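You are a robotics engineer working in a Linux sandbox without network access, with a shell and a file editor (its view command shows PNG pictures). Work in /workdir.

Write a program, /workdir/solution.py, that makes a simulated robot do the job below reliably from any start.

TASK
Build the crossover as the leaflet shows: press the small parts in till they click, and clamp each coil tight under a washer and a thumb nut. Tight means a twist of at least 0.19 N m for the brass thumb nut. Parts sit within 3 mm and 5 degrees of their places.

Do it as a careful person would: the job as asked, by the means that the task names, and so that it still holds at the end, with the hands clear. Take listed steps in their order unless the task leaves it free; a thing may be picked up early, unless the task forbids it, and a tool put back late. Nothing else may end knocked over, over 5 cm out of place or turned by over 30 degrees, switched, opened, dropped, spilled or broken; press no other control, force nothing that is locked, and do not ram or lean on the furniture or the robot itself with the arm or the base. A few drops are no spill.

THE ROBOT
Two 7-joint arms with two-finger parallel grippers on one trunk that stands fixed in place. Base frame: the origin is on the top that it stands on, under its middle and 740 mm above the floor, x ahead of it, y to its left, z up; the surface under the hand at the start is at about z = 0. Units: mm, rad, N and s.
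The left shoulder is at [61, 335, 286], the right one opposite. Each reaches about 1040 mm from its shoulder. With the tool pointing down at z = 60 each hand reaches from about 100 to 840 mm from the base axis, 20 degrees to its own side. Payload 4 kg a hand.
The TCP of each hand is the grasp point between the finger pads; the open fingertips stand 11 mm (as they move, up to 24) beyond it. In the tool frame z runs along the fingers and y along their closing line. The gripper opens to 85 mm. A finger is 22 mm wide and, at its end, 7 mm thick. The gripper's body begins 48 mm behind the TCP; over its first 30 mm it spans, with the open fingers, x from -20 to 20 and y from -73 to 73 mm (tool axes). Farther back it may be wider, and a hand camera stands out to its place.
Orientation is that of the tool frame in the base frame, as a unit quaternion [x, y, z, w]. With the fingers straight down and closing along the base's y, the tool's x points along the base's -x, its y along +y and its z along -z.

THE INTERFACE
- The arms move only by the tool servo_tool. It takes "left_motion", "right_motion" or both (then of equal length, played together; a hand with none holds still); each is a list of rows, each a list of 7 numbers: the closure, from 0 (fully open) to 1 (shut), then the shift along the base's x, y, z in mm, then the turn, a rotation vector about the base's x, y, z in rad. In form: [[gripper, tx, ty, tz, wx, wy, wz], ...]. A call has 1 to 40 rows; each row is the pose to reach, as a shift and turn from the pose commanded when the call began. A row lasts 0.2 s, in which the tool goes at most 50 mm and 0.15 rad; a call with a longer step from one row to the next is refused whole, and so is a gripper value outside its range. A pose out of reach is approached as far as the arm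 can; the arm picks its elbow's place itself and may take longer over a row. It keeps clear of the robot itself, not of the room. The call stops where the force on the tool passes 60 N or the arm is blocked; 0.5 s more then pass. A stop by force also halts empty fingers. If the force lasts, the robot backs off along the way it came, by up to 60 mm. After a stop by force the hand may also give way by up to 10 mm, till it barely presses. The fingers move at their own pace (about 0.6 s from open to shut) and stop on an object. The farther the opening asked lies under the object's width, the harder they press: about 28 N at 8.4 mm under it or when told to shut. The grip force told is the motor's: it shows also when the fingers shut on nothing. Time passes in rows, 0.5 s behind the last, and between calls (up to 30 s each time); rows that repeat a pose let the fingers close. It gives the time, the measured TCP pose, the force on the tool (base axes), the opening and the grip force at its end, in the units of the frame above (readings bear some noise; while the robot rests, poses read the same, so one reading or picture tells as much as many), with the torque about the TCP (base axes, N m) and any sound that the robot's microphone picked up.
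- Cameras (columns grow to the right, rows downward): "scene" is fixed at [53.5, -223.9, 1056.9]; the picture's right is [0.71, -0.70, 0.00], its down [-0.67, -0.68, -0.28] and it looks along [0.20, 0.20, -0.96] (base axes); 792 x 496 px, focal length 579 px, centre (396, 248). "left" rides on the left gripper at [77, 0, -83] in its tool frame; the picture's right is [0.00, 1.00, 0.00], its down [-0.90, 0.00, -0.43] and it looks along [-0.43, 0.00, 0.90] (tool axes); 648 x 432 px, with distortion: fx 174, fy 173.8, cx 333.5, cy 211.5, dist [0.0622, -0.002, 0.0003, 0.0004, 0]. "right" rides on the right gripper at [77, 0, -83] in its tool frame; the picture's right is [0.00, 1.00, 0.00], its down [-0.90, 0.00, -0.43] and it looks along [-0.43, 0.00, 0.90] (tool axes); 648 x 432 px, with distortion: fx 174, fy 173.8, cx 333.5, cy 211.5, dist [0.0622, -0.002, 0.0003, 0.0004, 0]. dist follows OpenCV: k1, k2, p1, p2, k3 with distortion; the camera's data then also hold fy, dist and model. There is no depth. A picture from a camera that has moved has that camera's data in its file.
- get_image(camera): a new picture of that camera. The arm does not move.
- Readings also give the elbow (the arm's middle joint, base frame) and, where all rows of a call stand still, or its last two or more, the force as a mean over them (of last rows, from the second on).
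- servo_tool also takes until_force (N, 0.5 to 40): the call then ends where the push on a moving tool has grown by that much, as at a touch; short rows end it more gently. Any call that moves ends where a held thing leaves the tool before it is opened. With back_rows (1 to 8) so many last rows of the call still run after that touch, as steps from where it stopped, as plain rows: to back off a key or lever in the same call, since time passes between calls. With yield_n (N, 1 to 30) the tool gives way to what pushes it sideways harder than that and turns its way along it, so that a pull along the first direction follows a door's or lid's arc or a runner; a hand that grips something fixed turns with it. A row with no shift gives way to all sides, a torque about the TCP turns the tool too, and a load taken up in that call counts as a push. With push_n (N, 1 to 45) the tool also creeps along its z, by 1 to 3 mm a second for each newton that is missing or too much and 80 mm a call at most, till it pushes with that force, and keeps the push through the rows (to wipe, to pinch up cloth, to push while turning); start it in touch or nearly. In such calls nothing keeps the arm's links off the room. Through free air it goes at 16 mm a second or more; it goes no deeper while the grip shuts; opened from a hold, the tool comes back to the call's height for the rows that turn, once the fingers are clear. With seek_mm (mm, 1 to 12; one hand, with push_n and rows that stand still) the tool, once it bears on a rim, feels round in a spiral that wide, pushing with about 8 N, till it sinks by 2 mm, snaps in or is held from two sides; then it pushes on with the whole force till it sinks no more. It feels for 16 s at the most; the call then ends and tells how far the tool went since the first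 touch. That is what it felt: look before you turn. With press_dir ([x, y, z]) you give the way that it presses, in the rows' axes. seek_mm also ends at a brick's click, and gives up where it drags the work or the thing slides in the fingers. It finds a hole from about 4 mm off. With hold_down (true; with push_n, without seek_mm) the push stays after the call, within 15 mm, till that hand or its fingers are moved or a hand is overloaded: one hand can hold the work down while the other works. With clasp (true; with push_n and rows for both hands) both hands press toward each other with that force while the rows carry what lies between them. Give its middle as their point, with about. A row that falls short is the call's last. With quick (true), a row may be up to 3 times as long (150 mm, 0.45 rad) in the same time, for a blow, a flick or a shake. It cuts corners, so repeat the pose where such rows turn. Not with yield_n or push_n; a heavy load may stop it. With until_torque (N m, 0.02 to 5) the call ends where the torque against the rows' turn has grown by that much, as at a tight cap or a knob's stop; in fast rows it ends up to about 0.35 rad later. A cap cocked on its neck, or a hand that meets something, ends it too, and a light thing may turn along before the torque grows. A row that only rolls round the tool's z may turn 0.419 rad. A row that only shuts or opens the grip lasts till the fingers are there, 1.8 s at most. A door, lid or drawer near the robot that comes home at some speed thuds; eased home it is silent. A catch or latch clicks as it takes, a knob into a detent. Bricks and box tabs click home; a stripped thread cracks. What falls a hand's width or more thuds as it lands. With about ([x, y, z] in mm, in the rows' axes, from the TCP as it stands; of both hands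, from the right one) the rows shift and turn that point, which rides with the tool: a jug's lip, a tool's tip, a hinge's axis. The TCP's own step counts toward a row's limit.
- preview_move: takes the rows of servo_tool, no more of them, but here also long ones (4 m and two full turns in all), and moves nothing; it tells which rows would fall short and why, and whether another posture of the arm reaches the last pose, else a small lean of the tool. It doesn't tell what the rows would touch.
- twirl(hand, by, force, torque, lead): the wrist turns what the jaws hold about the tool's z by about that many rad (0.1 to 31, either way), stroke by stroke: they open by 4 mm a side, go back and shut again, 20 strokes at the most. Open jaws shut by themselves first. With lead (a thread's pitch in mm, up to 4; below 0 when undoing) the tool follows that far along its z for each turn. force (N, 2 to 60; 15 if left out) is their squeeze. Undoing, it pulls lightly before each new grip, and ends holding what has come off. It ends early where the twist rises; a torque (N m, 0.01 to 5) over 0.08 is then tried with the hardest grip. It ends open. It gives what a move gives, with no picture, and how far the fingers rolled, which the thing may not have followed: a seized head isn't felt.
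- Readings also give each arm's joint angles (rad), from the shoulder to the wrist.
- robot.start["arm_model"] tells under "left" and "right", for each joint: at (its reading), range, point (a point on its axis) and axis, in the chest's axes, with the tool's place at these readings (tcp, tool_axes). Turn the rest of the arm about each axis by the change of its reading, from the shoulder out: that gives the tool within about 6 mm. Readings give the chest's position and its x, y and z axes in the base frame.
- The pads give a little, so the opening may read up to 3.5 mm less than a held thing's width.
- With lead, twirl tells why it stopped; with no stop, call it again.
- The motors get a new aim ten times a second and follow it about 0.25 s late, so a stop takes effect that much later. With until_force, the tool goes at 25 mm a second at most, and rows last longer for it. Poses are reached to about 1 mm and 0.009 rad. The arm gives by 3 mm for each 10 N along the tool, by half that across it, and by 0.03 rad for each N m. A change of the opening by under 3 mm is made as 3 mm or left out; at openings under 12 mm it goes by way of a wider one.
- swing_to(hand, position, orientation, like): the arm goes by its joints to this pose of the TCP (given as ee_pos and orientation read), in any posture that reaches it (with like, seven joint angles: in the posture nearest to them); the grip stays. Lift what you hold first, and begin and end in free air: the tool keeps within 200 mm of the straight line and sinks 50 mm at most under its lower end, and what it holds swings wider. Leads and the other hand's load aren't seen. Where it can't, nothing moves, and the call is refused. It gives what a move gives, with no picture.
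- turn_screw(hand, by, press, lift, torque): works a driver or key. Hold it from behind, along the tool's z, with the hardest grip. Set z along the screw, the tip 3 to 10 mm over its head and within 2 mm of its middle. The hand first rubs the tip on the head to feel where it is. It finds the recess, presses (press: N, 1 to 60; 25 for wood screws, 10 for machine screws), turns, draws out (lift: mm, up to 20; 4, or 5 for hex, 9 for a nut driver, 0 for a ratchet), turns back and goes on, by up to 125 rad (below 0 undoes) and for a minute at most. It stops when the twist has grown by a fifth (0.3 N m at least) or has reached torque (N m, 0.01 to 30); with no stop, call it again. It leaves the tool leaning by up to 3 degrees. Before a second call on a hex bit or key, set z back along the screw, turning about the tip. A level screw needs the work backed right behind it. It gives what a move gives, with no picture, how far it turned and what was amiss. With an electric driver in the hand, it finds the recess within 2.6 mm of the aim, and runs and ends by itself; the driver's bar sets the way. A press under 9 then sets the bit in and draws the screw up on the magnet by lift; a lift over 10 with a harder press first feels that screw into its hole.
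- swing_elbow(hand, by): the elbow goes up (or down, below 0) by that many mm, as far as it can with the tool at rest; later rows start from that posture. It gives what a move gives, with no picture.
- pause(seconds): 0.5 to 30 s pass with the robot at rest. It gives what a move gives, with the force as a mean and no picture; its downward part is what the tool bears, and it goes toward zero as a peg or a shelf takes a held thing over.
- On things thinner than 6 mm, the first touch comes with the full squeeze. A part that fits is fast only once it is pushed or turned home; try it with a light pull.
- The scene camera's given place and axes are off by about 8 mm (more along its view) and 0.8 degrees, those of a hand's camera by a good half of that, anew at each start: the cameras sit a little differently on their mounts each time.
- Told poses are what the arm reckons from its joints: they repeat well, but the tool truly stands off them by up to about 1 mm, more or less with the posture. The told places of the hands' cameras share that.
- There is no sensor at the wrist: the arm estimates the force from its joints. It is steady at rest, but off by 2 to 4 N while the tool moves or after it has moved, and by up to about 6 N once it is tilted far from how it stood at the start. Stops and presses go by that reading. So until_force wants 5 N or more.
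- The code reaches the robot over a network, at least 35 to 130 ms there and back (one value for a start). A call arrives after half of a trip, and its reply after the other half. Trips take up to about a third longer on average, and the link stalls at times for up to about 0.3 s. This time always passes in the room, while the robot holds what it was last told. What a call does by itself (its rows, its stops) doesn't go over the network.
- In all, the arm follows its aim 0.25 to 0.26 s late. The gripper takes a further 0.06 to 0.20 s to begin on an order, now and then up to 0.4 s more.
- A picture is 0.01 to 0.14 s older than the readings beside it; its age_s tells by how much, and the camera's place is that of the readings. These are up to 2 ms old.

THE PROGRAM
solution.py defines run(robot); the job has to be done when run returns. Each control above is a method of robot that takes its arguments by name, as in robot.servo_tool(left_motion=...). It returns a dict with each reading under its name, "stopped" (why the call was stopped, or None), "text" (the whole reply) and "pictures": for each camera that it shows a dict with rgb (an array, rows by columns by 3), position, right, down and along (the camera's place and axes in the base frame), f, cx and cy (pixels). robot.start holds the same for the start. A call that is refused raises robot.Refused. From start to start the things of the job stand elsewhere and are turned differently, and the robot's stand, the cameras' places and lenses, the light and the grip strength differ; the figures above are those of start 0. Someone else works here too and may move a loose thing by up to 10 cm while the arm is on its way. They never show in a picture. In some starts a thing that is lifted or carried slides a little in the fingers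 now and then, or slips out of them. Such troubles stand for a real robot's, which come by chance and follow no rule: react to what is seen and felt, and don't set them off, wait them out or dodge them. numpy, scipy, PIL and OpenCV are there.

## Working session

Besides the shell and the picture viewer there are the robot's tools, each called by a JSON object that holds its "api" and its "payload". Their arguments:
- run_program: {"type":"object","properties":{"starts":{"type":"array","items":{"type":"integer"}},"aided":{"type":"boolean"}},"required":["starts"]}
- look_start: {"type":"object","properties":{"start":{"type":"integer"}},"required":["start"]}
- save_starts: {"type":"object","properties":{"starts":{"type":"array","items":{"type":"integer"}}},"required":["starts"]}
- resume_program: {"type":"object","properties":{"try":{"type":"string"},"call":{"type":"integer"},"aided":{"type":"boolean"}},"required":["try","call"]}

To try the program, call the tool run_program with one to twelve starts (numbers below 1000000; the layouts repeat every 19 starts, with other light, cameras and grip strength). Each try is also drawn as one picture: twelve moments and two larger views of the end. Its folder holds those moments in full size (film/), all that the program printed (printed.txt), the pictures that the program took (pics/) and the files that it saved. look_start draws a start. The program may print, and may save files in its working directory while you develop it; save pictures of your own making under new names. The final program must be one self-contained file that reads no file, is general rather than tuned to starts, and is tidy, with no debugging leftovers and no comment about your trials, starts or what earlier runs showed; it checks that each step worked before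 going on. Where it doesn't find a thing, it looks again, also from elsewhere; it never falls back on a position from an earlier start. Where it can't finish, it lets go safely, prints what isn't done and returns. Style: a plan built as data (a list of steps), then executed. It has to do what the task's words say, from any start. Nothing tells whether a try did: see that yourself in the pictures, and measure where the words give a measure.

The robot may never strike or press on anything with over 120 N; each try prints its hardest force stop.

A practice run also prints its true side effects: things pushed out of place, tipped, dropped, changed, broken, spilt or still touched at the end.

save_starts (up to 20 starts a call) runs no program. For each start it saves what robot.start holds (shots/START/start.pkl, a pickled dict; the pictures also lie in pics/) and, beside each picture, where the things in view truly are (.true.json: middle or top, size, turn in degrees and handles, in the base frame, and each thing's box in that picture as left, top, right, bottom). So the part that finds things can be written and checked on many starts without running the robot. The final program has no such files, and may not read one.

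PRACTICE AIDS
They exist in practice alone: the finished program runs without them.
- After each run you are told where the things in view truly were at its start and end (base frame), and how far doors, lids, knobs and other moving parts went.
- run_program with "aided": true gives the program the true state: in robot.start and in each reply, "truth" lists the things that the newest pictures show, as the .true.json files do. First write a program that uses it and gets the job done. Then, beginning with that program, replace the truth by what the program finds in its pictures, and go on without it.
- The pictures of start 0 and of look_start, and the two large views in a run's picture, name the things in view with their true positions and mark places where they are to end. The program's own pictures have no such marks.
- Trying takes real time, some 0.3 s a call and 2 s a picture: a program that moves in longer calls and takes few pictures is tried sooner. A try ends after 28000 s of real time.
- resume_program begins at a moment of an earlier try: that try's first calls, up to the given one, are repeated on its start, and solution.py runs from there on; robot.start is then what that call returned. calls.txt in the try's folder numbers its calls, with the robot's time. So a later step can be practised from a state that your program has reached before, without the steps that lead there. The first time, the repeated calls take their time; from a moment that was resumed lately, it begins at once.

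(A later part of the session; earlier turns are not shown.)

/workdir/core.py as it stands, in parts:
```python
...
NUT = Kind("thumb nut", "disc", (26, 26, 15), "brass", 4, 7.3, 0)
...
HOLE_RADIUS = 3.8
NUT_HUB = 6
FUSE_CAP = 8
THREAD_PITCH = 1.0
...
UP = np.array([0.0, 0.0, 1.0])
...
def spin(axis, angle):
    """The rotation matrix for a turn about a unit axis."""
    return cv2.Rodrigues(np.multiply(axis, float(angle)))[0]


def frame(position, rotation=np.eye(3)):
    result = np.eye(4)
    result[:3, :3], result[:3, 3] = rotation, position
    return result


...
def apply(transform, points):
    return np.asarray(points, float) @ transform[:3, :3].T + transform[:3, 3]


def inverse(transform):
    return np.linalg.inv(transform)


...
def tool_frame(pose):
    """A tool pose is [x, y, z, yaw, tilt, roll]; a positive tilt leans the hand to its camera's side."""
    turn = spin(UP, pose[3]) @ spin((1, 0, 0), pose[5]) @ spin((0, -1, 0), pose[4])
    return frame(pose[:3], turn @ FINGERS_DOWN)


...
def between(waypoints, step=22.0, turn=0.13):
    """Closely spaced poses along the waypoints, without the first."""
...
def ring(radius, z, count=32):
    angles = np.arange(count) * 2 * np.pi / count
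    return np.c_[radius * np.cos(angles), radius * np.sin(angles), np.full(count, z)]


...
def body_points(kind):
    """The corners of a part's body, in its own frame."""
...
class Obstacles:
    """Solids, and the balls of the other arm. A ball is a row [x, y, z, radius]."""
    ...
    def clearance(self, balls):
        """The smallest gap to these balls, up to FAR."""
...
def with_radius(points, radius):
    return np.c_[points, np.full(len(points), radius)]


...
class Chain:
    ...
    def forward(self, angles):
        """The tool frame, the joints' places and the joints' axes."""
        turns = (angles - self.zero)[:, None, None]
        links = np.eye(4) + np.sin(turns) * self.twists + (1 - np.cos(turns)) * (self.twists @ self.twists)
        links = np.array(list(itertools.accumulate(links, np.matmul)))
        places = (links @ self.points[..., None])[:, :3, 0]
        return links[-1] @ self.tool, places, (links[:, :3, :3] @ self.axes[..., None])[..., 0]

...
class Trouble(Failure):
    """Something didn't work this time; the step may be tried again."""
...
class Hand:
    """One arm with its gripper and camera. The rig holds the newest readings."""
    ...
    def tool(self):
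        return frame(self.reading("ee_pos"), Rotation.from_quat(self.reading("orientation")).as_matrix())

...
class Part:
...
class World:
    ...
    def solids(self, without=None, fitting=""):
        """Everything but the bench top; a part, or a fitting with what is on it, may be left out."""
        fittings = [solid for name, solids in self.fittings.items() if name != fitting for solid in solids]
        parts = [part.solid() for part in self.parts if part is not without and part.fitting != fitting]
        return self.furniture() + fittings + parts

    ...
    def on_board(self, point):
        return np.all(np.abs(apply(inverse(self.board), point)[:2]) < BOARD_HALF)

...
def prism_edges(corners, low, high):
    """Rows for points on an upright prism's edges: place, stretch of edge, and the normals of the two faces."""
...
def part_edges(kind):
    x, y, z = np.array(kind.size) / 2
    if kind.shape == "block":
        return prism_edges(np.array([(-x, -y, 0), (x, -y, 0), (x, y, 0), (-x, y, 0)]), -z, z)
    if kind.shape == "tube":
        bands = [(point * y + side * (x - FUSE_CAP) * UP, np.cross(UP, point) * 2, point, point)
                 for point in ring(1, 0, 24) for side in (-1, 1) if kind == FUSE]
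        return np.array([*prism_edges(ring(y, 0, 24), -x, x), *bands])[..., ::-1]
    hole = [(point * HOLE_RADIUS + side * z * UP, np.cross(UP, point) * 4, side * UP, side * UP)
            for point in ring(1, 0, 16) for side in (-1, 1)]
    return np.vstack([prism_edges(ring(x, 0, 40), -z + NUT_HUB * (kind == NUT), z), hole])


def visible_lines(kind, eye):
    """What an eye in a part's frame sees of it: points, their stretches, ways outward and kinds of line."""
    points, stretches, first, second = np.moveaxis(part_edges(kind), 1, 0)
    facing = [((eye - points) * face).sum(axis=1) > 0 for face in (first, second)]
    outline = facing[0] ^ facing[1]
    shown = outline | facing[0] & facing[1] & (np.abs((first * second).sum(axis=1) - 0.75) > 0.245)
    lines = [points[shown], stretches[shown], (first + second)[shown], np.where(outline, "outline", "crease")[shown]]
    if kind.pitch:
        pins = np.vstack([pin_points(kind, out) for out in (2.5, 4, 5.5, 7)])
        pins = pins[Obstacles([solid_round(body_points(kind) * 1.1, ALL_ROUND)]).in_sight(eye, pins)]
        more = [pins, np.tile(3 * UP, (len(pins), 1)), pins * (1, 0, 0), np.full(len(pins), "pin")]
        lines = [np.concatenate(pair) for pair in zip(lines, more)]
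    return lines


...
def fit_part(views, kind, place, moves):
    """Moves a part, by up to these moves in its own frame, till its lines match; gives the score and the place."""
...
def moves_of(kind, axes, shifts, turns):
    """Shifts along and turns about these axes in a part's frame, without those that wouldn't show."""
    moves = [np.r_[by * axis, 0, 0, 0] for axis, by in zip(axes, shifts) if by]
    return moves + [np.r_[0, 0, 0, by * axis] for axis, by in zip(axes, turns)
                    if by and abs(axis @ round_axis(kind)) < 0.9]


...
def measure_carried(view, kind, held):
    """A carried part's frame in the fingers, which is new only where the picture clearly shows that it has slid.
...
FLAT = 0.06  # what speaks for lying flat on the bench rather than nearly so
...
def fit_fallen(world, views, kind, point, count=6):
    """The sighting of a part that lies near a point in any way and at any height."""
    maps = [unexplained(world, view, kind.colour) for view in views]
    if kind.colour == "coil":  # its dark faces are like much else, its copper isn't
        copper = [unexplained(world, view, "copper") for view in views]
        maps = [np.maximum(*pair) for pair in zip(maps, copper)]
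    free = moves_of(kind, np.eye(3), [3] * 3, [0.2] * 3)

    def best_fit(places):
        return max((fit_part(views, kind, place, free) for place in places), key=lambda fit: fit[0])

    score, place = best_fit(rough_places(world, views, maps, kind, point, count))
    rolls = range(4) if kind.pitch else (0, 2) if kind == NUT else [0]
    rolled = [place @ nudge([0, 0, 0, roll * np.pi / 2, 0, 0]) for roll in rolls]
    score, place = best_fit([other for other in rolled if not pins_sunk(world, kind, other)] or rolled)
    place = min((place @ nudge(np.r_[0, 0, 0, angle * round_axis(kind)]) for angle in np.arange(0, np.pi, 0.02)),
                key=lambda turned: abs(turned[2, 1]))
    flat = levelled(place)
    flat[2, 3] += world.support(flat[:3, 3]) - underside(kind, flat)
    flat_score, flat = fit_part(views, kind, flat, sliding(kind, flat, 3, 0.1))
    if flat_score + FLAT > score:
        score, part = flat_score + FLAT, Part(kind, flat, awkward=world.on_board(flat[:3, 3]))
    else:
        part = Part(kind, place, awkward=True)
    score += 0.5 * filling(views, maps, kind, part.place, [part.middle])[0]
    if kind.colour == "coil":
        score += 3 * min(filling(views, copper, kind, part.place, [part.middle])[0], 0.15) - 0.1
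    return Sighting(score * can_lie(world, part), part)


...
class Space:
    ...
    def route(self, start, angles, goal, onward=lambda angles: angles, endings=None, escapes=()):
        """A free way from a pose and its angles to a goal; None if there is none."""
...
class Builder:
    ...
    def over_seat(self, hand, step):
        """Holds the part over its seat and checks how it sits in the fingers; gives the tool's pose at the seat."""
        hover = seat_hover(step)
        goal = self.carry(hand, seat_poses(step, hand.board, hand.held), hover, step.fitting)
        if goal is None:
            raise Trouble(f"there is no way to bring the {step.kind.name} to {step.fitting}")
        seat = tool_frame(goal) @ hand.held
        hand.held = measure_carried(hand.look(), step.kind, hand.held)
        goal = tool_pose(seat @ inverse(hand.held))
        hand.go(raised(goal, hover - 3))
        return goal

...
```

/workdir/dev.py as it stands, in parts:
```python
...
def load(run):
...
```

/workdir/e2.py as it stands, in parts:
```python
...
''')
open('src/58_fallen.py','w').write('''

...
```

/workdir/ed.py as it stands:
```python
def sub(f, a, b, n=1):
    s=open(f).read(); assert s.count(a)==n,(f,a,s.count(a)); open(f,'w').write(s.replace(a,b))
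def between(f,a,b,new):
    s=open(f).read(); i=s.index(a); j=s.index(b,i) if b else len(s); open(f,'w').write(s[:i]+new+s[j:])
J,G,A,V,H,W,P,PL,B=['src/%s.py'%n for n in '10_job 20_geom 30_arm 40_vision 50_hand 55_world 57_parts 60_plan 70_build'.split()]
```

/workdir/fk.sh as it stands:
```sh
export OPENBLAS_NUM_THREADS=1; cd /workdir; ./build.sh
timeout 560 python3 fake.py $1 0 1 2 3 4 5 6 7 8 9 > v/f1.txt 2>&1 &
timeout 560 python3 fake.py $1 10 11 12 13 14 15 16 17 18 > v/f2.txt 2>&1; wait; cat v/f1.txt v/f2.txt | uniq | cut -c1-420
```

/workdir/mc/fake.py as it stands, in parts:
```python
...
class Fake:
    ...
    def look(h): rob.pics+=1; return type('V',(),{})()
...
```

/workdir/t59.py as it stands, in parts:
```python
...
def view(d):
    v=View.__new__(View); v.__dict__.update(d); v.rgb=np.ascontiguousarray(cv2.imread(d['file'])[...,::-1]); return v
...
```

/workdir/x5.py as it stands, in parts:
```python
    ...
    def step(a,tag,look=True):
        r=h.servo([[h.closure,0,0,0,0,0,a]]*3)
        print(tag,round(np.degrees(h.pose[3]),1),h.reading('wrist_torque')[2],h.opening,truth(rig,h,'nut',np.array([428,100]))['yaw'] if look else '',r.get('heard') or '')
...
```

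```bash
cd /workdir && cat fake.py dev.py xlog.py xspy.py lint.py; cat src/40_vision*
```

```text
"""Kinematic stand-in for the robot, to try the planner on all layouts."""
import os,sys,time,io,contextlib,pickle,numpy as np,core
from core import *
with contextlib.redirect_stdout(io.StringIO()):
    from t5 import things,bpose
np.set_printoptions(suppress=True,linewidth=160,precision=2)
exec(open('/workdir/xtruth.py').read())
class Fake:
    class Refused(Exception): pass
    def __init__(s,n):
        s.start=pickle.load(open(f'shots/{n}/start.pkl','rb')); s.r={k:v for k,v in s.start.items() if k!='pictures'}
        s.ch={h:Chain(s.start,h) for h in('left','right')}; s.q={h:np.array(s.start[h+'_joint angles']) for h in s.ch}; s.t=0; s.calls=0; s.pics=0
        s.T={h:frame(s.r[h+'_ee_pos'],Rotation.from_quat(s.r[h+'_orientation']).as_matrix()) for h in s.ch}; s.width=None
    def out(s,h,**k):
        s.r=dict(s.r,stopped=None,heard='snap'); s.r.update(k); s.calls+=1
        s.r[h+'_ee_pos']=s.T[h][:3,3].tolist(); s.r[h+'_orientation']=Rotation.from_matrix(s.T[h][:3,:3]).as_quat().tolist(); s.r[h+'_joint angles']=s.q[h].tolist(); return s.r
    def servo_tool(s,left_motion=None,right_motion=None,**k):
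        h='left' if left_motion else 'right'; rows=left_motion or right_motion; T0=s.T[h].copy(); assert len(rows)<=40
        c=s.ch[h]; lo,hi=c.low,c.high; c.allows=lambda q:(q>lo).all() and (q<hi).all()
        for r in rows:
            T=frame(T0[:3,3]+r[1:4],cv2.Rodrigues(np.array(r[4:]))[0]@T0[:3,:3])
            assert np.linalg.norm(T[:3,3]-s.T[h][:3,3])<=50 and np.linalg.norm(turn_between(T[:3,:3],s.T[h][:3,:3]))<=.15
            q=c.reach(s.q[h],T)
            if q is None: print('   UNREACHABLE',h,tool_pose(T),s.q[h]); break
            s.q[h],s.T[h]=q,T; s.t+=.2
        c.low,c.high=lo,hi; s.t+=.5
        w=85*(1-rows[-1][0])
        if w>1: s.width=None
        s.r[h+'_grip_width']=s.width if w<1 and s.width else w
        return s.out(h)
    def swing_to(s,hand,position,orientation,like):
        s.t+=.7+np.abs(np.array(like)-s.q[hand]).max()/.345
        s.q[hand]=np.array(like); s.T[hand]=frame(position,Rotation.from_quat(orientation).as_matrix())
        assert np.linalg.norm(s.ch[hand].forward(s.q[hand])[0][:3,3]-position)<3
        return s.out(hand)
    def twirl(s,hand,**k): return s.out(hand,stopped='twist',**{'fingers rolled':99})
def trial(n,seed=0):
    rng=np.random.default_rng(seed*100+n); rob=Fake(n); bp=bpose(n); B=level_frame(bp[0],bp[1],0,bp[2]); TH=things(n)
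    def look(h): rob.pics+=1; return type('V',(),{})()
    core.Hand.look=look; core.find_board=lambda v:B; core.calibrate=lambda v,b:(CAMERA_MOUNT,B); core.bench_colour=lambda v,b:None
    lf=[o for o in TH if o['name']=='leaflet' and abs(apply(inverse(B),o['centre'])[0])<200]
    core.find_leaflet=lambda w,v: level_frame(*lf[0]['centre'][:2],0,np.radians(lf[0]['yaw'])) if lf else B@frame((0,240,0))
    parts=[truth_part(o) for o in TH if kind_of(o)]
    def upd(w,v,skip=None):
        for p in w.parts: p.doubted=False
        if not w.parts:
            w.parts=parts
            for p in parts if seed else []:
                for _ in range(50):
                    q=p.middle+rng.uniform(20,100)*level(rng.uniform(0,6.28)); P=frame((q[0],q[1],np.abs(lying_turn(p.kind)[2])@p.kind.size/2),spin(UP,rng.uniform(0,6.28))@lying_turn(p.kind))
                    pts=apply(P,outer_points(p.kind)); hs=set(w.support(pts)); l=apply(inverse(B),q)
                    if len(hs)>1 or hs=={12} and l[0]<150: continue
                    P[2,3]+=hs.pop(); pts=with_radius(apply(P,part_balls(p.kind)[:,:3]),0); pts[:,2]=np.maximum(pts[:,2],P[2,3])
                    others=Obstacles(w.solids(p)); 
                    if others.clearance(pts)>(CLR if P[2,3]-min(p.kind.size)/2<6 else 4) and q[0]>60 and -500<l[0]<430 and l[1]>-400: p.place=P; break
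    core.update_parts=upd; core.Builder.search=lambda s,k:[setattr(p,"doubted",False) for p in s.world.parts]; core.measure_carried=lambda v,k,h:h; core.Builder.is_tight=lambda s,h:True
    b=Builder(rob); t0=time.time(); b.measure_bench(); b.find_parts(); notes=[]
    ch=b.planner.choose; last=[0]
    def choose(step):
        t=time.time(); m=ch(step)
        if m is None:
            pickle.dump((b.rig.readings,b.world,step,[{k:v for k,v in vars(h).items() if k!='rig'} for h in b.rig.hands]),open(f'v/fail_{n}_{seed}_{step.kind.name[:4]}.pkl','wb')); raise KeyError(f'{time.time()-t:.0f}s')
        last[0]=m.grasp.width
        if m.rest is not None or m.grasp.rank<2.5 or time.time()-t>5:
            notes.append(f"{'' if m.rest is None else '*'}{step.kind.name.split()[0][:4]}"+(f"(r{m.grasp.rank:.1f})" if m.grasp.rank<2.5 else '')+(f'[{time.time()-t:.0f}s]' if time.time()-t>5 else ''))
        return m
    b.planner.choose=choose
    def seto(h,o):
        if o==0: rob.width=last[0]
        SO(h,o)
    core.Hand.set_opening=seto
    for step in PLAN:
        if not b.world.loose(step.kind): notes.append('none'); continue
        try: b.do(step)
        except (Failure,KeyError) as t:
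            p=b.world.loose(step.kind)[0]; notes.append(f'FAIL {t} {step.kind.name} {p.middle}'); b.world.parts.remove(p); b.world.parts.append(q:=Part(p.kind,B@frame(step.seat))); q.fitting=step.fitting
    b.stand_clear()
    print(n,seed,f'{time.time()-t0:.0f}s sim {rob.t:.0f}',' '.join(notes),flush=True)
SO=core.Hand.set_opening; CLR=float(os.environ.get('CLR',8))
if __name__=='__main__':
    for seed in sys.argv[1].split(','):
        for n in sys.argv[2:]:
            try: trial(int(n),int(seed))
            except Failure as e: print(n,'CRASH',e)
import pickle,cv2,numpy as np,json,glob,sys,os
import core
from core import *
np.set_printoptions(suppress=True,linewidth=180,precision=2)
exec(open('/workdir/xtruth.py').read())
KIND={s.kind.name:s.kind for s in PLAN}
def load(run):
    L=pickle.load(open(f'/workdir/runs/{run}/log.pkl','rb'))
    files=[f for f in sorted(glob.glob(f'/workdir/runs/{run}/pics/*.png'),key=lambda f:int(os.path.basename(f).split('_')[0])) if not os.path.basename(f).startswith('000')]
    files=files[len(files)-len(L['views']):]
    vs=[]
    for d,f in zip(L['views'],files):
        assert d['hand'] in f,(d['hand'],f)
        v=View.__new__(View); v.__dict__.update(d); v.file=f; v.rgb=np.ascontiguousarray(cv2.imread(f)[...,::-1]); v.mount=L['cal'][d['hand']][0]; v.board=L['cal'][d['hand']][1]; vs.append(v)
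    for h in ('left','right'):
        b=bench_colour([v for v in vs if v.hand==h and v.caller=='calibrate_hand'] or [v for v in vs if v.hand==h],L['cal'][h][1])
        for v in vs:
            if v.hand==h: v.bench=b
    return L,vs
def bgr(v): return np.ascontiguousarray(v.rgb[...,::-1].clip(0,255).astype(np.uint8))
def sheet(ims,cols,out='v/a.png'):
    H=max(i.shape[0] for i in ims);W=max(i.shape[1] for i in ims)
    ims=[cv2.copyMakeBorder(i,0,H-i.shape[0],0,W-i.shape[1],0) for i in ims]
    while len(ims)%cols: ims.append(np.zeros_like(ims[0]))
    cv2.imwrite(out,np.vstack([np.hstack(ims[i:i+cols]) for i in range(0,len(ims),cols)]))
def crop(v,point,half=50,sc=3,marks=(),text=''):
    c=v.project(np.array(point,float)); M=np.array([[-sc,0,sc*(c[0]+half)],[0,-sc,sc*(c[1]+half)]])
    im=cv2.warpAffine(bgr(v),M,(2*half*sc,2*half*sc),flags=cv2.INTER_CUBIC)
    for pts,col in marks:
        for p in (pts if np.shape(pts)[-1]==2 else v.project(pts)).reshape(-1,2): cv2.circle(im,tuple(int(round(x*16)) for x in M@np.r_[p,1]),12,col,-1,cv2.LINE_AA,4)
    for k,t in enumerate(text.split('\n')): cv2.putText(im,t,(2,12+13*k),0,.42,(0,255,255),1)
    return im
def ray(v,px):
    K=np.array([[v.focal[0],0,v.centre[0]],[0,v.focal[1],v.centre[1]],[0,0,1]])
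    u=cv2.undistortPointsIter(np.array([[px]],float),K,v.dist,None,None,(3,50,1e-9))[0,0]
    d=(v.tool@v.mount)[:3,:3]@np.r_[u,1]; return d/np.linalg.norm(d)
def tri(vs,pxs):
    A=np.zeros((3,3));b=np.zeros(3)
    for v,p in zip(vs,pxs):
        d=ray(v,p);M=np.eye(3)-np.outer(d,d);A+=M;b+=M@v.eye
    x=np.linalg.solve(A,b); return x,[np.round(v.project(x)-p,1).tolist() for v,p in zip(vs,pxs)]
RUNS=sorted([os.path.basename(p) for p in glob.glob('/workdir/runs/02[23]_start*') if p[-11:]!='022_start12'],key=lambda r:int(r.split('start')[1]))
def truths(v): return v.truth['things'] if isinstance(v.truth,dict) else v.truth or []
def true_parts(vs):
    out=[]
    for v in vs:
        for o in truths(v):
            if kind_of(o):
                p=truth_part(o)
                if all(np.linalg.norm(q.middle-p.middle)>6 for q in out): out.append(p)
    return out
def world_of(L):
    w=World(L['cal']['left'][1]); w.leaflet,w.leaflet_half=L['leaflet'],LEAFLET_HALF+3; return w
COLS=[(120,120,120),(0,0,255),(0,170,0),(255,0,0),(0,160,255),(200,0,200),(160,160,0),(0,0,0)]
def scatter(sets,xr,yr,label='',size=600):
    im=np.full((size,size,3),255,np.uint8); f=lambda x,y:(int((x-xr[0])/(xr[1]-xr[0])*size),int((yr[1]-y)/(yr[1]-yr[0])*size))
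    st=lambda r:0.1 if r[1]-r[0]<1.6 else 0.5
    for x in np.arange(np.ceil(xr[0]/st(xr))*st(xr),xr[1],st(xr)): cv2.line(im,f(x,yr[0]),f(x,yr[1]),(225,)*3); cv2.putText(im,f'{x:.1f}',(f(x,0)[0]-10,size-4),0,.4,0)
    for y in np.arange(np.ceil(yr[0]/st(yr))*st(yr),yr[1],st(yr)): cv2.line(im,f(xr[0],y),f(xr[1],y),(225,)*3); cv2.putText(im,f'{y:.1f}',(2,f(0,y)[1]+4),0,.4,0)
    for i,(k,x,y) in enumerate(sets):
        for a,b in zip(x,y): cv2.circle(im,f(a,b),1,COLS[i],-1)
    for i,(k,x,y) in enumerate(sets): cv2.putText(im,k,(size-130,16+14*i),0,.45,COLS[i])
    cv2.putText(im,label,(40,14),0,.5,0); return im

# ---- logging of every view, for offline work
import pickle, sys, time as _time
np.set_printoptions(suppress=True, linewidth=200, precision=2)
LOG = dict(views=[], notes=[])
_look = Hand.look
def _logged_look(self):
    reply = self.rig.robot.get_image(camera=self.name)
    v = View(reply["pictures"][self.name], self.tool[:3, 3], self.opening, self.mount, self.bench)
    v.truth = reply.get("truth"); v.index = len(LOG['views']) + 1
    d = {k: x for k, x in vars(v).items() if k != 'rgb'}
    b = BUILDER[0]
    d.update(hand=self.name, caller=sys._getframe(1).f_code.co_name, part=self.part and self.part.kind.name, held=self.held, time=self.rig.readings['time'],
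             board=self.board, step=STEP[0], parts=b.world and [(p.kind.name, p.place.copy(), p.fitting) for p in b.world.parts],
             other=self.other.angles, angles=self.angles)
    LOG['views'].append(d)
    return v
Hand.look = _logged_look
BUILDER, STEP = [None], [None]
_init = Builder.__init__
def _init2(self, robot):
    _init(self, robot); BUILDER[0] = self
Builder.__init__ = _init2
_do = Builder.do
def _do2(self, step):
    STEP[0] = PLAN.index(step); print(f"-- {STEP[0]} {step.kind.name} t={self.rig.readings['time']:.0f} view {len(LOG['views'])} call {_N[0]}", file=_TR, flush=True); _do(self, step)
Builder.do = _do2
_pick = Builder.pick
def _pick2(self, move):
    print(f"   pick {move.hand.name} at {move.part.middle.round(0)} yaw/tilt {move.grasp.pose[3:5]} w {move.grasp.width} gap {move.grasp.gap:.1f} rank {move.grasp.rank:.1f} rest {None if move.rest is None else move.rest[:2, 3].round(0)}", file=_TR, flush=True)
    return _pick(self, move)
Builder.pick = _pick2
_run = run
def run(robot):
    t0 = _time.time()
    try:
        _run(robot)
    finally:
        b = BUILDER[0]
        LOG['cal'] = {h.name: (h.mount, h.board) for h in b.rig.hands}; LOG['bench'] = {h.name: h.bench for h in b.rig.hands}
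        LOG['leaflet'] = b.world and b.world.leaflet
        LOG['start'] = {k: v for k, v in robot.start.items() if k != 'pictures'}
        pickle.dump(LOG, open('log.pkl', 'wb'))
        print('real', round(_time.time() - t0), 's; sim', b.rig.readings['time'])
_TR = open('trace.txt', 'w'); _N = [0]
_call = Rig.call
def _call2(self, control, **a):
    _N[0] += 1; _t = _time.time()
    try: r = _call(self, control, **a)
    except Trouble as e:
        print(_N[0], control, 'REFUSED', e, file=_TR, flush=True); raise
    h = next(x for x in self.hands if a.get('hand') == x.name or f'{x.name}_motion' in a)
    f = sys._getframe(1); chain = []
    while f and len(chain) < 6: chain.append(f.f_code.co_name); f = f.f_back
    rows = a.get(f'{h.name}_motion')
    print(_N[0], f"{r['time']:.1f}", f'[{_time.time() - _t:.1f}]', h.name[0], '<'.join(c for c in chain if c[0] not in '_<' and c not in ('call', 'servo')), rows and (len(rows), np.array(rows[-1])), {k: v for k, v in a.items() if k in ('until_force', 'push_n', 'seek_mm', 'until_torque')} or '',
          '->', h.pose, 'j7', round(h.angles[6], 1), 'w', h.opening, 'F', h.reading('contact_force'), 'Tz', h.reading('wrist_torque')[2], r['stopped'] or '', r.get('heard') or '',
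          {k: v for k, v in r.items() if k not in KNOWN and 'mean' not in k and 'allow' not in k} or '', file=_TR, flush=True)
    return r
KNOWN = {f'{h}_{k}' for h in ('left', 'right') for k in ('ee_pos', 'orientation', 'contact_force', 'wrist_torque', 'grip_width', 'grasp_force', 'joint angles', 'elbow')} | {'time', 'stopped', 'text', 'pictures', 'truth', 'chest position', 'chest axes', 'heard'}
Rig.call = _call2
_look2 = Hand.look
def _logged_look2(self):
    _N[0] += 1; v = _look2(self); LOG['views'][-1].update(call=_N[0], caller=sys._getframe(1).f_code.co_name); return v
Hand.look = _logged_look2

def _tinit2(self, *a):
    Exception.__init__(self, *a); print('TROUBLE', *a, file=_TR, flush=True)
Trouble.__init__ = _tinit2

# ---- spies: what perception concluded, beside the truth where it is given
import resource as _res
def _truths(view): return view.truth['things'] if isinstance(view.truth, dict) else view.truth or []
def _off(view, kind, place):
    c = apply(place, [0, 0, -4 if kind.pitch else 0])
    o = min([o for o in _truths(view) if kind_of(o) == kind], key=lambda o: np.linalg.norm(o['centre'] - c), default=None)
    return o and f"true{np.round(view.tool[:3, :3].T @ (o['centre'] - c), 1)} tilt {o['tilt']}"
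def _note(*a): print('   ', *a, file=_TR, flush=True)
_mc, _up, _fi, _fc = measure_carried, update_parts, Builder.feel_in, Builder.over_seat
def _delta(a, b): return np.round(b[:3, 3] - a[:3, 3], 1)
def measure_carried(view, kind, held):
    r = _mc(view, kind, held); _note('CARRIED', kind.name, _delta(held, r), _off(view, kind, view.tool @ r)); return r
def _over(self, hand, step):
    g = _fc(self, hand, step); _note('GOAL', step.kind.name, g.round(2).tolist()); return g
Builder.over_seat = _over
def update_parts(world, views, skip=None):
    before = {id(p): (p, p.place.copy()) for p in world.parts}; t = _time.process_time(); _up(world, views, skip)
    ch = [f"{'?' * int(p.doubted)}{p.kind.name}{' new' + str(p.middle.round(0)) if id(p) not in before else ''}" for p in world.parts
          if p.doubted or id(p) not in before or np.linalg.norm(p.middle - before[id(p)][1][:3, 3]) > 3]
    _note('UPDATE', len(views), f'{_time.process_time() - t:.1f}s', f'{_res.getrusage(0).ru_maxrss >> 10}MB', ch if before else '', dict((k.name, n) for k, n in world.missing().items()) or '')

_ff, _ld = fit_fallen, leads
LOG['fits'] = []
def fit_fallen(world, views, kind, point, count=6):
    t = _time.process_time(); r = _ff(world, views, kind, point, count); B = inverse(world.board)
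    LOG['fits'].append(dict(views=[v.index - 1 for v in views], kind=kind.name, point=point, count=count, score=r.score, place=r.part.place, awkward=r.part.awkward, step=STEP[0],
                            parts=[(p.kind.name, p.place.copy(), p.fitting) for p in world.parts]))
    if count == 6: _note('INSPECT', kind.name, len(views), f'{r.score:.2f}', 'awk' * int(r.part.awkward), apply(B, r.part.middle).round(), r.part.place[2, :3].round(1), _off(views[0], kind, r.part.place), f'{_time.process_time() - t:.0f}s')
    return r
def leads(world, views, kind):
    t = _time.process_time(); r = _ld(world, views, kind); _note('LEADS', kind.name, [apply(inverse(world.board), p).round().tolist() for p in r], f'{_time.process_time() - t:.0f}s'); return r
import ast,sys,builtins,symtable,re
src=open(sys.argv[1] if len(sys.argv)>1 else 'core.py').read(); top=symtable.symtable(src,'x','exec')
defined={s.get_name() for s in top.get_symbols() if s.is_assigned() or s.is_imported() or s.is_namespace()}|set(dir(builtins))
def walk(t):
    for s in t.get_symbols():
        if s.is_global() and s.is_referenced() and s.get_name() not in defined: print('undefined',s.get_name(),t.get_name())
    for c in t.get_children(): walk(c)
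walk(top); tree=ast.parse(src)
names={n.name for n in ast.walk(tree) if isinstance(n,(ast.FunctionDef,ast.ClassDef))}|{s.get_name() for s in top.get_symbols() if s.is_assigned() or s.is_imported()}
for n in sorted(names):
    if len(re.findall(r'\b'+n+r'\b',src))<2 and not n.startswith('__') and n!='run': print('unused',n)
for i,l in enumerate(src.split('\n')):
    if len(l)>120: print('long',i+1,len(l))
# ---------------------------------------------------------------- pictures

# Chroma is log(blue / green) + i log(red / green), less the bench's. Hues: direction from grey, reach, least strength.
GREY = 0.15 - 0.11j
HUES = {"blue": (-0.75, 0.4, 0.15), "green": (-2.43, 0.13, 0.33), "yellow": (3.0, 0.2, 0.27),
        "brass": (2.92, 0.24, 0.22), "red": (1.66, 0.25, 0.2), "orange": (2.38, 0.17, 0.35),
        "copper": (2.68, 0.38, 0.55)}  # orange, also in the board's green light


class View:
    """A hand camera's picture, with the tool frame at which it was taken."""

    def __init__(self, picture, tcp, opening, mount, bench):
        self.rgb = np.ascontiguousarray(picture["rgb"], np.uint8)
        told = Rotation.from_matrix(np.array([picture[k] for k in ("right", "down", "along")]).T)
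        self.tool = frame(tcp, told.as_matrix() @ CAMERA_MOUNT[:3, :3].T)
        self.opening, self.mount, self.bench = opening, mount, bench
        self.focal = np.array([picture["f"], picture.get("fy", picture["f"])])
        self.centre = np.array([picture["cx"], picture["cy"]]) - 0.5
        self.dist = np.array(picture.get("dist", np.zeros(5)), float)

    @property
    def eye(self):
        return (self.tool @ self.mount)[:3, 3]

    def project(self, points):
        local = apply(inverse(self.tool @ self.mount), points)
        depth = np.maximum(local[..., 2], 1e-3)
        x, y = local[..., 0] / depth, local[..., 1] / depth
        k1, k2, p1, p2, k3 = self.dist
        r2 = np.minimum(x * x + y * y, 10)
        gain = 1 + r2 * (k1 + r2 * (k2 + r2 * k3))
        bent = [x * gain + 2 * p1 * x * y + p2 * (r2 + 2 * x * x),
                y * gain + 2 * p2 * x * y + p1 * (r2 + 2 * y * y)]
        return np.clip(np.stack(bent, axis=-1) * self.focal + self.centre, -5000, 5000)

    def sample(self, pixels, image=None):
        """The picture's values at a two-dimensional array of pixels."""
        image = self.rgb if image is None else image
        return cv2.remap(image, pixels.astype(np.float32), None, cv2.INTER_LINEAR).astype(np.float32)

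    def share_of(self, colour, pixels):
        return self.sample(pixels, self.colours[colour]) / 255

    def colours(self):
        """How much each pixel has of each colour, up to 255; the bench's tan serves as the white balance."""
        logs = np.log(self.rgb + np.float32(3))
        light = logs.mean(axis=2)
        logs = cv2.GaussianBlur(logs, (0, 0), 0.6) - np.log(self.bench + 3, dtype=np.float32)
        chroma = logs[..., 2] - logs[..., 1] + 1j * (logs[..., 0] - logs[..., 1])
        strength, hue = np.abs(chroma - GREY), np.angle(chroma - GREY)
        maps = {name: ramp(strength, least, least + 0.15) * ramp(np.abs(wrap(hue - middle)), reach + 0.12, reach)
                for name, (middle, reach, least) in HUES.items()}
        lighter = light - cv2.medianBlur((light * 40).astype(np.uint8), 61) / np.float32(40)
        maps["plain"] = ramp(np.abs(chroma), 0.06, 0.12) * ramp(strength, 0.25, 0.16)
        maps["white"] = maps["plain"] * ramp(lighter, 0.05, 0.25)
        maps["coil"] = np.maximum(maps["orange"], maps["plain"] - maps["white"])
        for name, reach in (("blue", 9), ("yellow", 9), ("red", 9), ("brass", 25)):
            near = cv2.dilate(cv2.blur(maps[name], (3, 3)), np.ones((reach, reach), np.uint8))
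            maps[name] = np.maximum(maps[name], np.minimum(near, maps["white"]))  # glare and lettering
        return {name: (255 * values).round().astype(np.uint8) for name, values in maps.items()}

    def open_mask(self):
        """1 where the hand itself doesn't block the view."""
        mask = np.ones(self.rgb.shape[:2], np.uint8)
        mask[:3] = mask[-3:] = mask[:, :3] = mask[:, -3:] = 0
        tip, half = fingertip(self.opening), self.opening / 2
        pieces = [grid((-22, 22), (-75, 75), (-48, -80))]
        for side in (-1, 1):
            pad = grid((-12, 12), (half - 0.7, half + 8), (tip + 1, tip - 38))
            knuckle = grid((-14, 14), (half + 2, half + 29), (tip - 35, tip - 52))
            links = np.vstack([knuckle, grid((-21, 21), (5, 75), [-60])])
            pieces += [piece * (1, side, 1) for piece in (pad, np.vstack([pad[::2] + (0, 3, 0), knuckle]), links)]
        for piece in pieces:
            hull = cv2.convexHull(self.project(apply(self.tool, piece)).round().astype(np.int32))
            cv2.fillConvexPoly(mask, hull, 0)
        return mask


def plan_points(origin, x_range, y_range, z, step):
    """A level grid of points in a frame, rows along y."""
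    x, y = np.meshgrid(np.arange(*x_range, step), np.arange(*y_range, step))
    return apply(origin, np.dstack([x, y, np.full(x.shape, z)]))


def peak(values):
    """The index of the highest value of each row, between samples too."""
    rows = np.arange(len(values))
    index = np.clip(values.argmax(axis=1), 1, values.shape[1] - 2)
    before, top, after = (values[rows, index + k] for k in (-1, 0, 1))
    return index + np.clip(0.5 * (after - before) / np.maximum(2 * top - before - after, 1e-6), -1, 1)


def find_board(views):
    """The rough frame of the green board, its front toward the robot; None if it isn't seen."""
    step = 4
    points = plan_points(np.eye(4), (-100, 900), (-600, 600), BOARD_TOP, step)
    green = np.zeros(points.shape[:2], np.float32)
    for view in views:
        red, middle, blue = np.moveaxis(view.rgb.astype(np.float32), 2, 0)
        score = np.clip(((middle - np.maximum(red, blue)) / (middle + 20) - 0.04) / 0.1, 0, 1)
        green = np.maximum(green, view.sample(view.project(points), score))
    patch = plan_points(np.eye(4), (-180, 181), (-180, 181), 0, step)
    best = (0.45, None)
    for yaw in np.radians(np.arange(0, 180, 1.5)):
        outside = (np.abs(patch @ spin(UP, yaw))[..., :2] - BOARD_HALF).max(axis=2)
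        inner, rim = outside < 0, (outside >= 0) & (outside < 24)
        score = cv2.filter2D(green, -1, (inner / inner.sum() - rim / rim.sum()).astype(np.float32))
        if score.max() > best[0]:
            middle = points.reshape(-1, 3)[score.argmax()]
            away = middle @ level(yaw + np.pi / 2) > 0
            best = (score.max(), level_frame(*middle[:2], 0, yaw if away else yaw + np.pi))
    return best[1]


def board_lines():
    """Points on the board's white rings and pale rim, with their normals and weights."""
    circle = ring(1, 0, 60)
    points = [circle * radius + (x, y, BOARD_TOP) for x, y, radius in PRINTED_RINGS]
    normals = [circle, circle]
    along = np.linspace(-0.97, 0.97, 30)[:, None]
    for normal in ring(1, 0, 4):
        points.append((normal + along * np.cross(UP, normal)) * (*BOARD_HALF, 0) + BOARD_TOP * UP)
        normals.append(np.tile(normal, (len(along), 1)))
    return np.vstack(points), np.vstack(normals), np.repeat([1.0, 0.5], 120)


def match_lines(view, board):
    """The board's frame in this view alone, by trying shifts and turns round the given one."""
    points = board_lines()[0]
    bright = cv2.morphologyEx(view.rgb.min(axis=2), cv2.MORPH_TOPHAT, np.ones((7, 7), np.uint8)) * view.open_mask
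    response = cv2.GaussianBlur(np.minimum(bright, 60).astype(np.float32), (0, 0), 1.2)
    for span, step in ((20, 2.5), (3, 1)):
        steps, tries = np.arange(-span, span + 0.1, step), []
        for yaw, z in grid(steps[::2] / 300, steps):
            turned, shifts = board @ level_frame(0, 0, 0, yaw), grid(steps, steps, [z])
            score = view.sample(view.project(apply(turned, points) + shifts[:, None]), response).mean(axis=1)
            tries.append((score.max(), frame(shifts[score.argmax()]) @ turned))
        board = max(tries, key=lambda t: t[0])[1]
    return board


def measure_lines(view, board, reach):
    """Where the board's lines lie in the picture: their indices, pixels and pixel normals."""
    points, normals, _ = board_lines()
    pixels = view.project(apply(board, points))
    along = view.project(apply(board, points + 0.2 * np.cross(UP, normals))) - pixels
    along /= np.linalg.norm(along, axis=1, keepdims=True) + 1e-9
    across = along[:, ::-1] * (1, -1)
    offsets = np.arange(-reach - 3, reach + 3.1, 0.25)
    line = pixels[:, None] + across[:, None] * offsets[:, None]
    grey = view.rgb.min(axis=2).astype(np.float32)
    profile = sum(view.sample(line + k * along[:, None], grey) for k in (-1, 0, 1)) / 3
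    profile = cv2.GaussianBlur(profile, (13, 1), 2.0)
    before, middle, after = profile[:, :-24], profile[:, 12:-12], profile[:, 24:]
    index = peak(middle - (before + after) / 2)
    height = (middle - np.maximum(before, after))[np.arange(len(index)), index.round().astype(int)]
    found = pixels + across * (index * 0.25 - reach)[:, None]
    good = (height > 14) & (np.abs(index * 0.25 - reach) < reach - 0.2)
    good &= view.sample(line, view.open_mask).all(axis=1)
    return np.flatnonzero(good), found[good], across[good]


def line_misses(view, board, lines):
    points, _, weights = board_lines()
    index, pixels, across = lines
    return ((view.project(apply(board, points[index])) - pixels) * across).sum(axis=1) * weights[index]


def calibrate(views, board):
    """Fits a camera's mount and the board's frame to its views; None if they don't agree."""
    seen = [match_lines(view, board) for view in views]
    spread = np.array([6, 6, 8, 0.01, 0.01, 0.01, 50, 50, 0.7, 0.2])

    def unpack(x):
        for view in views:
            view.mount = CAMERA_MOUNT @ nudge(x[:6])
        return board @ level_frame(*x[6:])

    def misses(x):
        fitted = unpack(x)
        return np.concatenate([line_misses(view, fitted, found) for view, found in zip(views, lines)])

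    x = np.zeros(10)
    for reach in (3, 2.5, 2):
        lines = [measure_lines(view, guess, reach) for view, guess in zip(views, seen)]
        if sum(len(index) for index, _, _ in lines) < 40 * len(views):
            return None
        for loss in ("soft_l1", "cauchy"):
            x = least_squares(lambda x: np.r_[misses(x), x / spread], x, loss=loss, f_scale=0.5, x_scale=spread).x
        seen = [unpack(x)] * len(views)
    return (views[0].mount, seen[0]) if np.median(np.abs(misses(x))) < 0.45 else None
```

```bash
cd /workdir && cat > e4.py <<'E'
from ed import *
F='src/58_fallen.py'
sub(J,"NUT_HUB = 6\n","HUB_RADIUS, HUB_HEIGHT = 7.5, 6  # under a thumb nut's knurled rim\n")
between(P,"    hole = [(point * HOLE_RADIUS","\n\ndef visible_lines",'''    circles = [(HOLE_RADIUS, -1, 16), (HOLE_RADIUS, 1, 16)] + [(HUB_RADIUS, -1, 24)] * (kind == NUT)
    on_faces = [(point * radius + side * z * UP, np.cross(UP, point) * 4, side * UP, side * UP)
                for radius, side, count in circles for point in ring(1, 0, count)]
    return np.vstack([prism_edges(ring(x, 0, 40), -z + HUB_HEIGHT * (kind == NUT), z), on_faces])
''')
sub(F,"kind, point, count=6):","kind, point, count=20):")
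sub(F,"        score, part = flat_score + FLAT, Part(kind, flat, awkward=world.on_board(flat[:3, 3]))\n",
"""        room = Obstacles(world.solids()).clearance(with_radius(apply(flat, body_points(kind)) + 3 * UP, 0))
        score, part = flat_score + FLAT, Part(kind, flat, awkward=room < 1 or world.on_board(flat[:3, 3]))
""")
sub('xspy.py',"point, count=6):","point, count=20):"); sub('xspy.py',"if count == 6:","if count == 20:")
E
cp core.py core_old.py; PYTHONPATH=. python3 e4.py && ./build.sh && cat t83.py && cat > t85.py <<'E'
from dev import *
VS=pickle.load(open('carried_nut.pkl','rb'))
R=[]
for v in VS:
    held=measure_carried(v,NUT,v.held); p=v.tool@held
    def sc(p,turn=0.):
        ax=(inverse(v.tool)@p)[:3,:3]
        return fit_part([v],NUT,p,moves_of(NUT,ax,(3,1,3),(0,turn,0)))[0]
    def turned(a): return v.tool@frame(held[:3,3],spin((0,1,0),a)@held[:3,:3])
    base=sc(p); others=[sc(turned(a),0.2) for a in np.arange(1,16)*np.pi/8]
    k=int(np.argmax(others[1:-1]))+1
    R.append((others[k]-base,v.run,v.call,base,(k+1)*22.5,others[k],others[7],max(others[0],others[-1])))
for r in sorted(R,reverse=True)[:24]: print(*[f'{x:.2f}' if isinstance(x,float) else x for x in r])
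print(np.sort([r[3] for r in R]).round(2))
E
time python3 t85.py
```

```text
from dev import *
VS=[v for v in pickle.load(open('carried.pkl','rb')) if v.part=='thumb nut']
pickle.dump(VS,open('carried_nut.pkl','wb'))
0.15 033_start70 2831 0.27 180.00 0.42 0.42 0.43
0.13 030_start53 1123 0.32 180.00 0.45 0.45 0.36
0.12 030_start48 1760 0.18 315.00 0.30 0.29 0.35
0.11 030_start48 1721 0.28 315.00 0.40 0.34 0.41
0.11 041_start123 493 0.27 315.00 0.38 0.10 0.42
0.06 033_start75 5664 0.36 315.00 0.42 0.13 0.50
-0.11 041_start119 433 0.41 270.00 0.30 0.18 0.39
-0.11 033_start74 4806 0.36 315.00 0.25 0.17 0.34
-0.12 031_start59 511 0.43 67.50 0.30 0.24 0.46
-0.12 030_start52 1053 0.43 247.50 0.30 0.22 0.45
-0.12 041_start122 482 0.48 315.00 0.36 0.27 0.46
-0.13 030_start44 1565 0.46 315.00 0.34 0.25 0.41
-0.13 033_start72 1888 0.40 315.00 0.27 0.20 0.41
-0.13 031_start63 531 0.43 315.00 0.30 0.22 0.41
-0.13 031_start63 582 0.39 247.50 0.26 0.19 0.37
-0.15 041_start119 396 0.49 315.00 0.35 0.26 0.48
-0.15 040_start106 429 0.40 315.00 0.26 0.19 0.38
-0.15 040_start102 420 0.47 315.00 0.32 0.23 0.47
-0.15 030_start49 1356 0.45 315.00 0.30 0.22 0.43
-0.16 041_start118 470 0.46 315.00 0.30 0.26 0.40
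-0.16 031_start54 453 0.43 315.00 0.27 0.21 0.41
-0.16 033_start74 5027 0.47 315.00 0.31 0.25 0.44
-0.16 030_start46 1558 0.46 247.50 0.30 0.24 0.45
-0.18 034_start87 498 0.53 315.00 0.36 0.26 0.53
[0.18 0.27 0.27 0.28 0.32 0.36 0.36 0.39 0.4  0.4  0.41 0.43 0.43 0.43 0.43 0.43 0.43 0.44 0.45 0.46 0.46 0.46 0.46 0.46 0.46 0.47 0.47 0.47 0.47 0.47 0.48 0.48 0.48 0.48 0.49
 0.49 0.49 0.5  0.5  0.5  0.51 0.51 0.51 0.51 0.51 0.52 0.52 0.53 0.53 0.53 0.53 0.53 0.54 0.54 0.54 0.55 0.55 0.55 0.56 0.56 0.57 0.57 0.57 0.58 0.58 0.58 0.58 0.58 0.58 0.59
 0.59 0.59 0.6  0.6  0.6  0.6  0.6  0.6  0.6  0.6  0.6  0.61 0.62 0.62 0.63 0.63 0.64 0.64 0.64 0.65 0.68 0.69 0.69 0.69]
real	0m18.536s
user	0m29.814s
sys	0m0.144s
```

```bash
cd /workdir && cat > e5.py <<'E'
from ed import *
open(P,'a').write('''

def carried_askew(view, kind, held):
    """Whether the picture fits a carried part better once that is turned far about the line of the jaws."""
    def score(angle, play):
        turned = frame(held[:3, 3], spin((0, 1, 0), angle) @ held[:3, :3])
        return fit_part([view], kind, view.tool @ turned, moves_of(kind, turned[:3, :3], (3, 1, 3), (0, play, 0)))[0]

    return max(score(angle, 0.2) for angle in np.arange(2, 15) * np.pi / 8) > score(0, 0)
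''')
sub(B,"""        seat = tool_frame(goal) @ hand.held
        hand.held = measure_carried(hand.look(), step.kind, hand.held)
""","""        seat, view = tool_frame(goal) @ hand.held, hand.look()
        hand.held = measure_carried(view, step.kind, hand.held)
        if step.kind == NUT and carried_askew(view, NUT, hand.held):
            raise Trouble("the thumb nut isn't upright in the fingers")
""")
sub('fake.py',"core.measure_carried=lambda v,k,h:h;","core.measure_carried=lambda v,k,h:h; core.carried_askew=lambda v,k,h:False;")
sub('fake.py',"    core.Hand.set_opening=seto\n","""    core.Hand.set_opening=seto
    tops=[]
    def drive(h,route,opening=None):
        if h.part:
            qs=[h.angles]+route.postures; tops.append((round(max(h.chain.forward(q)[0][2,3] for a,b in zip(qs,qs[1:]) for q in np.linspace(a,b,8))),len(route.postures),h.part.kind.name[:4]))
        DR(h,route,opening)
    core.Hand.drive=drive
""")
sub('fake.py',"' '.join(notes),flush=True)","' '.join(notes),'HIGH',[t for t in tops if t[0]>125],flush=True)")
sub('fake.py',"SO=core.Hand.set_opening;","SO=core.Hand.set_opening; DR=core.Hand.drive;")
E
PYTHONPATH=. python3 e5.py; tail -c 900 src/57_parts.py; bash fk.sh 0
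```

```text
 by sinking."""
    place = view.tool @ held
    across = unit(np.cross(view.tool[:3, 1], place[:3, 3] - view.eye))
    way = across * (1, 1, 10)
    sinking = np.r_[place[:3, :3].T @ unit(way) * -np.sign(way[2]), 0, 0, 0]
    firm = fit_part([view], kind, place, [0.8 * sinking])[0]
    score, slid = fit_part([view], kind, place @ nudge(4 * sinking), [2.4 * sinking])
    return inverse(view.tool) @ slid if score > firm + 0.15 else held


def carried_askew(view, kind, held):
    """Whether the picture fits a carried part better once that is turned far about the line of the jaws."""
    def score(angle, play):
        turned = frame(held[:3, 3], spin((0, 1, 0), angle) @ held[:3, :3])
        return fit_part([view], kind, view.tool @ turned, moves_of(kind, turned[:3, :3], (3, 1, 3), (0, play, 0)))[0]

    return max(score(angle, 0.2) for angle in np.arange(2, 15) * np.pi / 8) > score(0, 0)
0 0 12s sim 642 *yell *resi *term *term(r0.9) HIGH [(169, 2, 'yell'), (339, 2, 'resi'), (169, 2, 'smal'), (169, 2, 'thum')]
1 0 10s sim 668 *red *resi *resi *term HIGH [(229, 2, 'resi'), (169, 2, 'term'), (169, 2, 'larg'), (169, 2, 'thum')]
2 0 10s sim 697 *red *resi *term(r1.6) *wash HIGH [(169, 2, 'resi'), (169, 2, 'term'), (169, 3, 'term'), (169, 3, 'smal')]
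3 0 108s sim 734 *red *resi *resi *fuse(r0.6) *term[46s] *term[45s] *term *thum HIGH [(229, 3, 'term'), (169, 2, 'larg')]
4 0 12s sim 592 *resi *resi *term *term HIGH [(169, 2, 'blue'), (169, 2, 'resi')]
5 0 12s sim 652 none *term *term *smal *wash HIGH [(169, 2, 'blue'), (169, 3, 'term'), (169, 2, 'wash'), (169, 2, 'thum')]
6 0 12s sim 657 *resi *term *term(r-5.0) *thum HIGH [(169, 2, 'resi'), (234, 2, 'resi'), (169, 2, 'term'), (169, 2, 'term'), (169, 2, 'term')]
7 0 10s sim 639 *red *resi *term *term *wash HIGH [(169, 3, 'term')]
8 0 25s sim 764 *red *resi *resi[10s] *term *term(r1.8) HIGH [(169, 2, 'blue'), (229, 2, 'resi'), (229, 2, 'resi'), (169, 2, 'term')]
9 0 13s sim 645 *resi *resi *term[6s] *term HIGH [(339, 2, 'term'), (169, 2, 'thum')]
10 0 13s sim 607 *blue *resi *resi *term HIGH [(339, 2, 'resi'), (169, 2, 'larg')]
11 0 12s sim 669 *resi *fuse *term(r0.8) *term none HIGH [(169, 3, 'red '), (229, 2, 'resi'), (169, 2, 'smal')]
12 0 14s sim 637 yell(r1.6) *resi *resi *term *larg none *wash HIGH [(169, 2, 'red '), (169, 2, 'resi'), (169, 2, 'resi'), (169, 2, 'term'), (169, 2, 'term'), (229, 2, 'wash'), (169, 3, 'wash'), (169, 2, 'thum')]
13 0 10s sim 699 *red *resi *resi *term *term HIGH [(169, 2, 'resi'), (169, 2, 'resi'), (229, 2, 'resi'), (169, 2, 'wash'), (169, 2, 'thum')]
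14 0 11s sim 623 yell(r2.1) *resi *term term(r2.1) *term *wash HIGH [(169, 2, 'resi'), (169, 2, 'term'), (229, 2, 'term'), (169, 2, 'smal'), (169, 2, 'thum')]
15 0 8s sim 635 *blue(r1.4) *red *term *term HIGH [(169, 2, 'resi'), (169, 2, 'resi')]
16 0 15s sim 646 *resi *resi *term *term(r1.7) *thum HIGH [(169, 2, 'resi')]
17 0 16s sim 645 *resi *resi *term *thum HIGH [(169, 2, 'resi'), (339, 2, 'term'), (169, 2, 'thum')]
18 0 6s sim 529 yell(r2.2) none *term HIGH [(169, 2, 'blue'), (169, 2, 'term'), (169, 2, 'term'), (169, 2, 'larg')]
```

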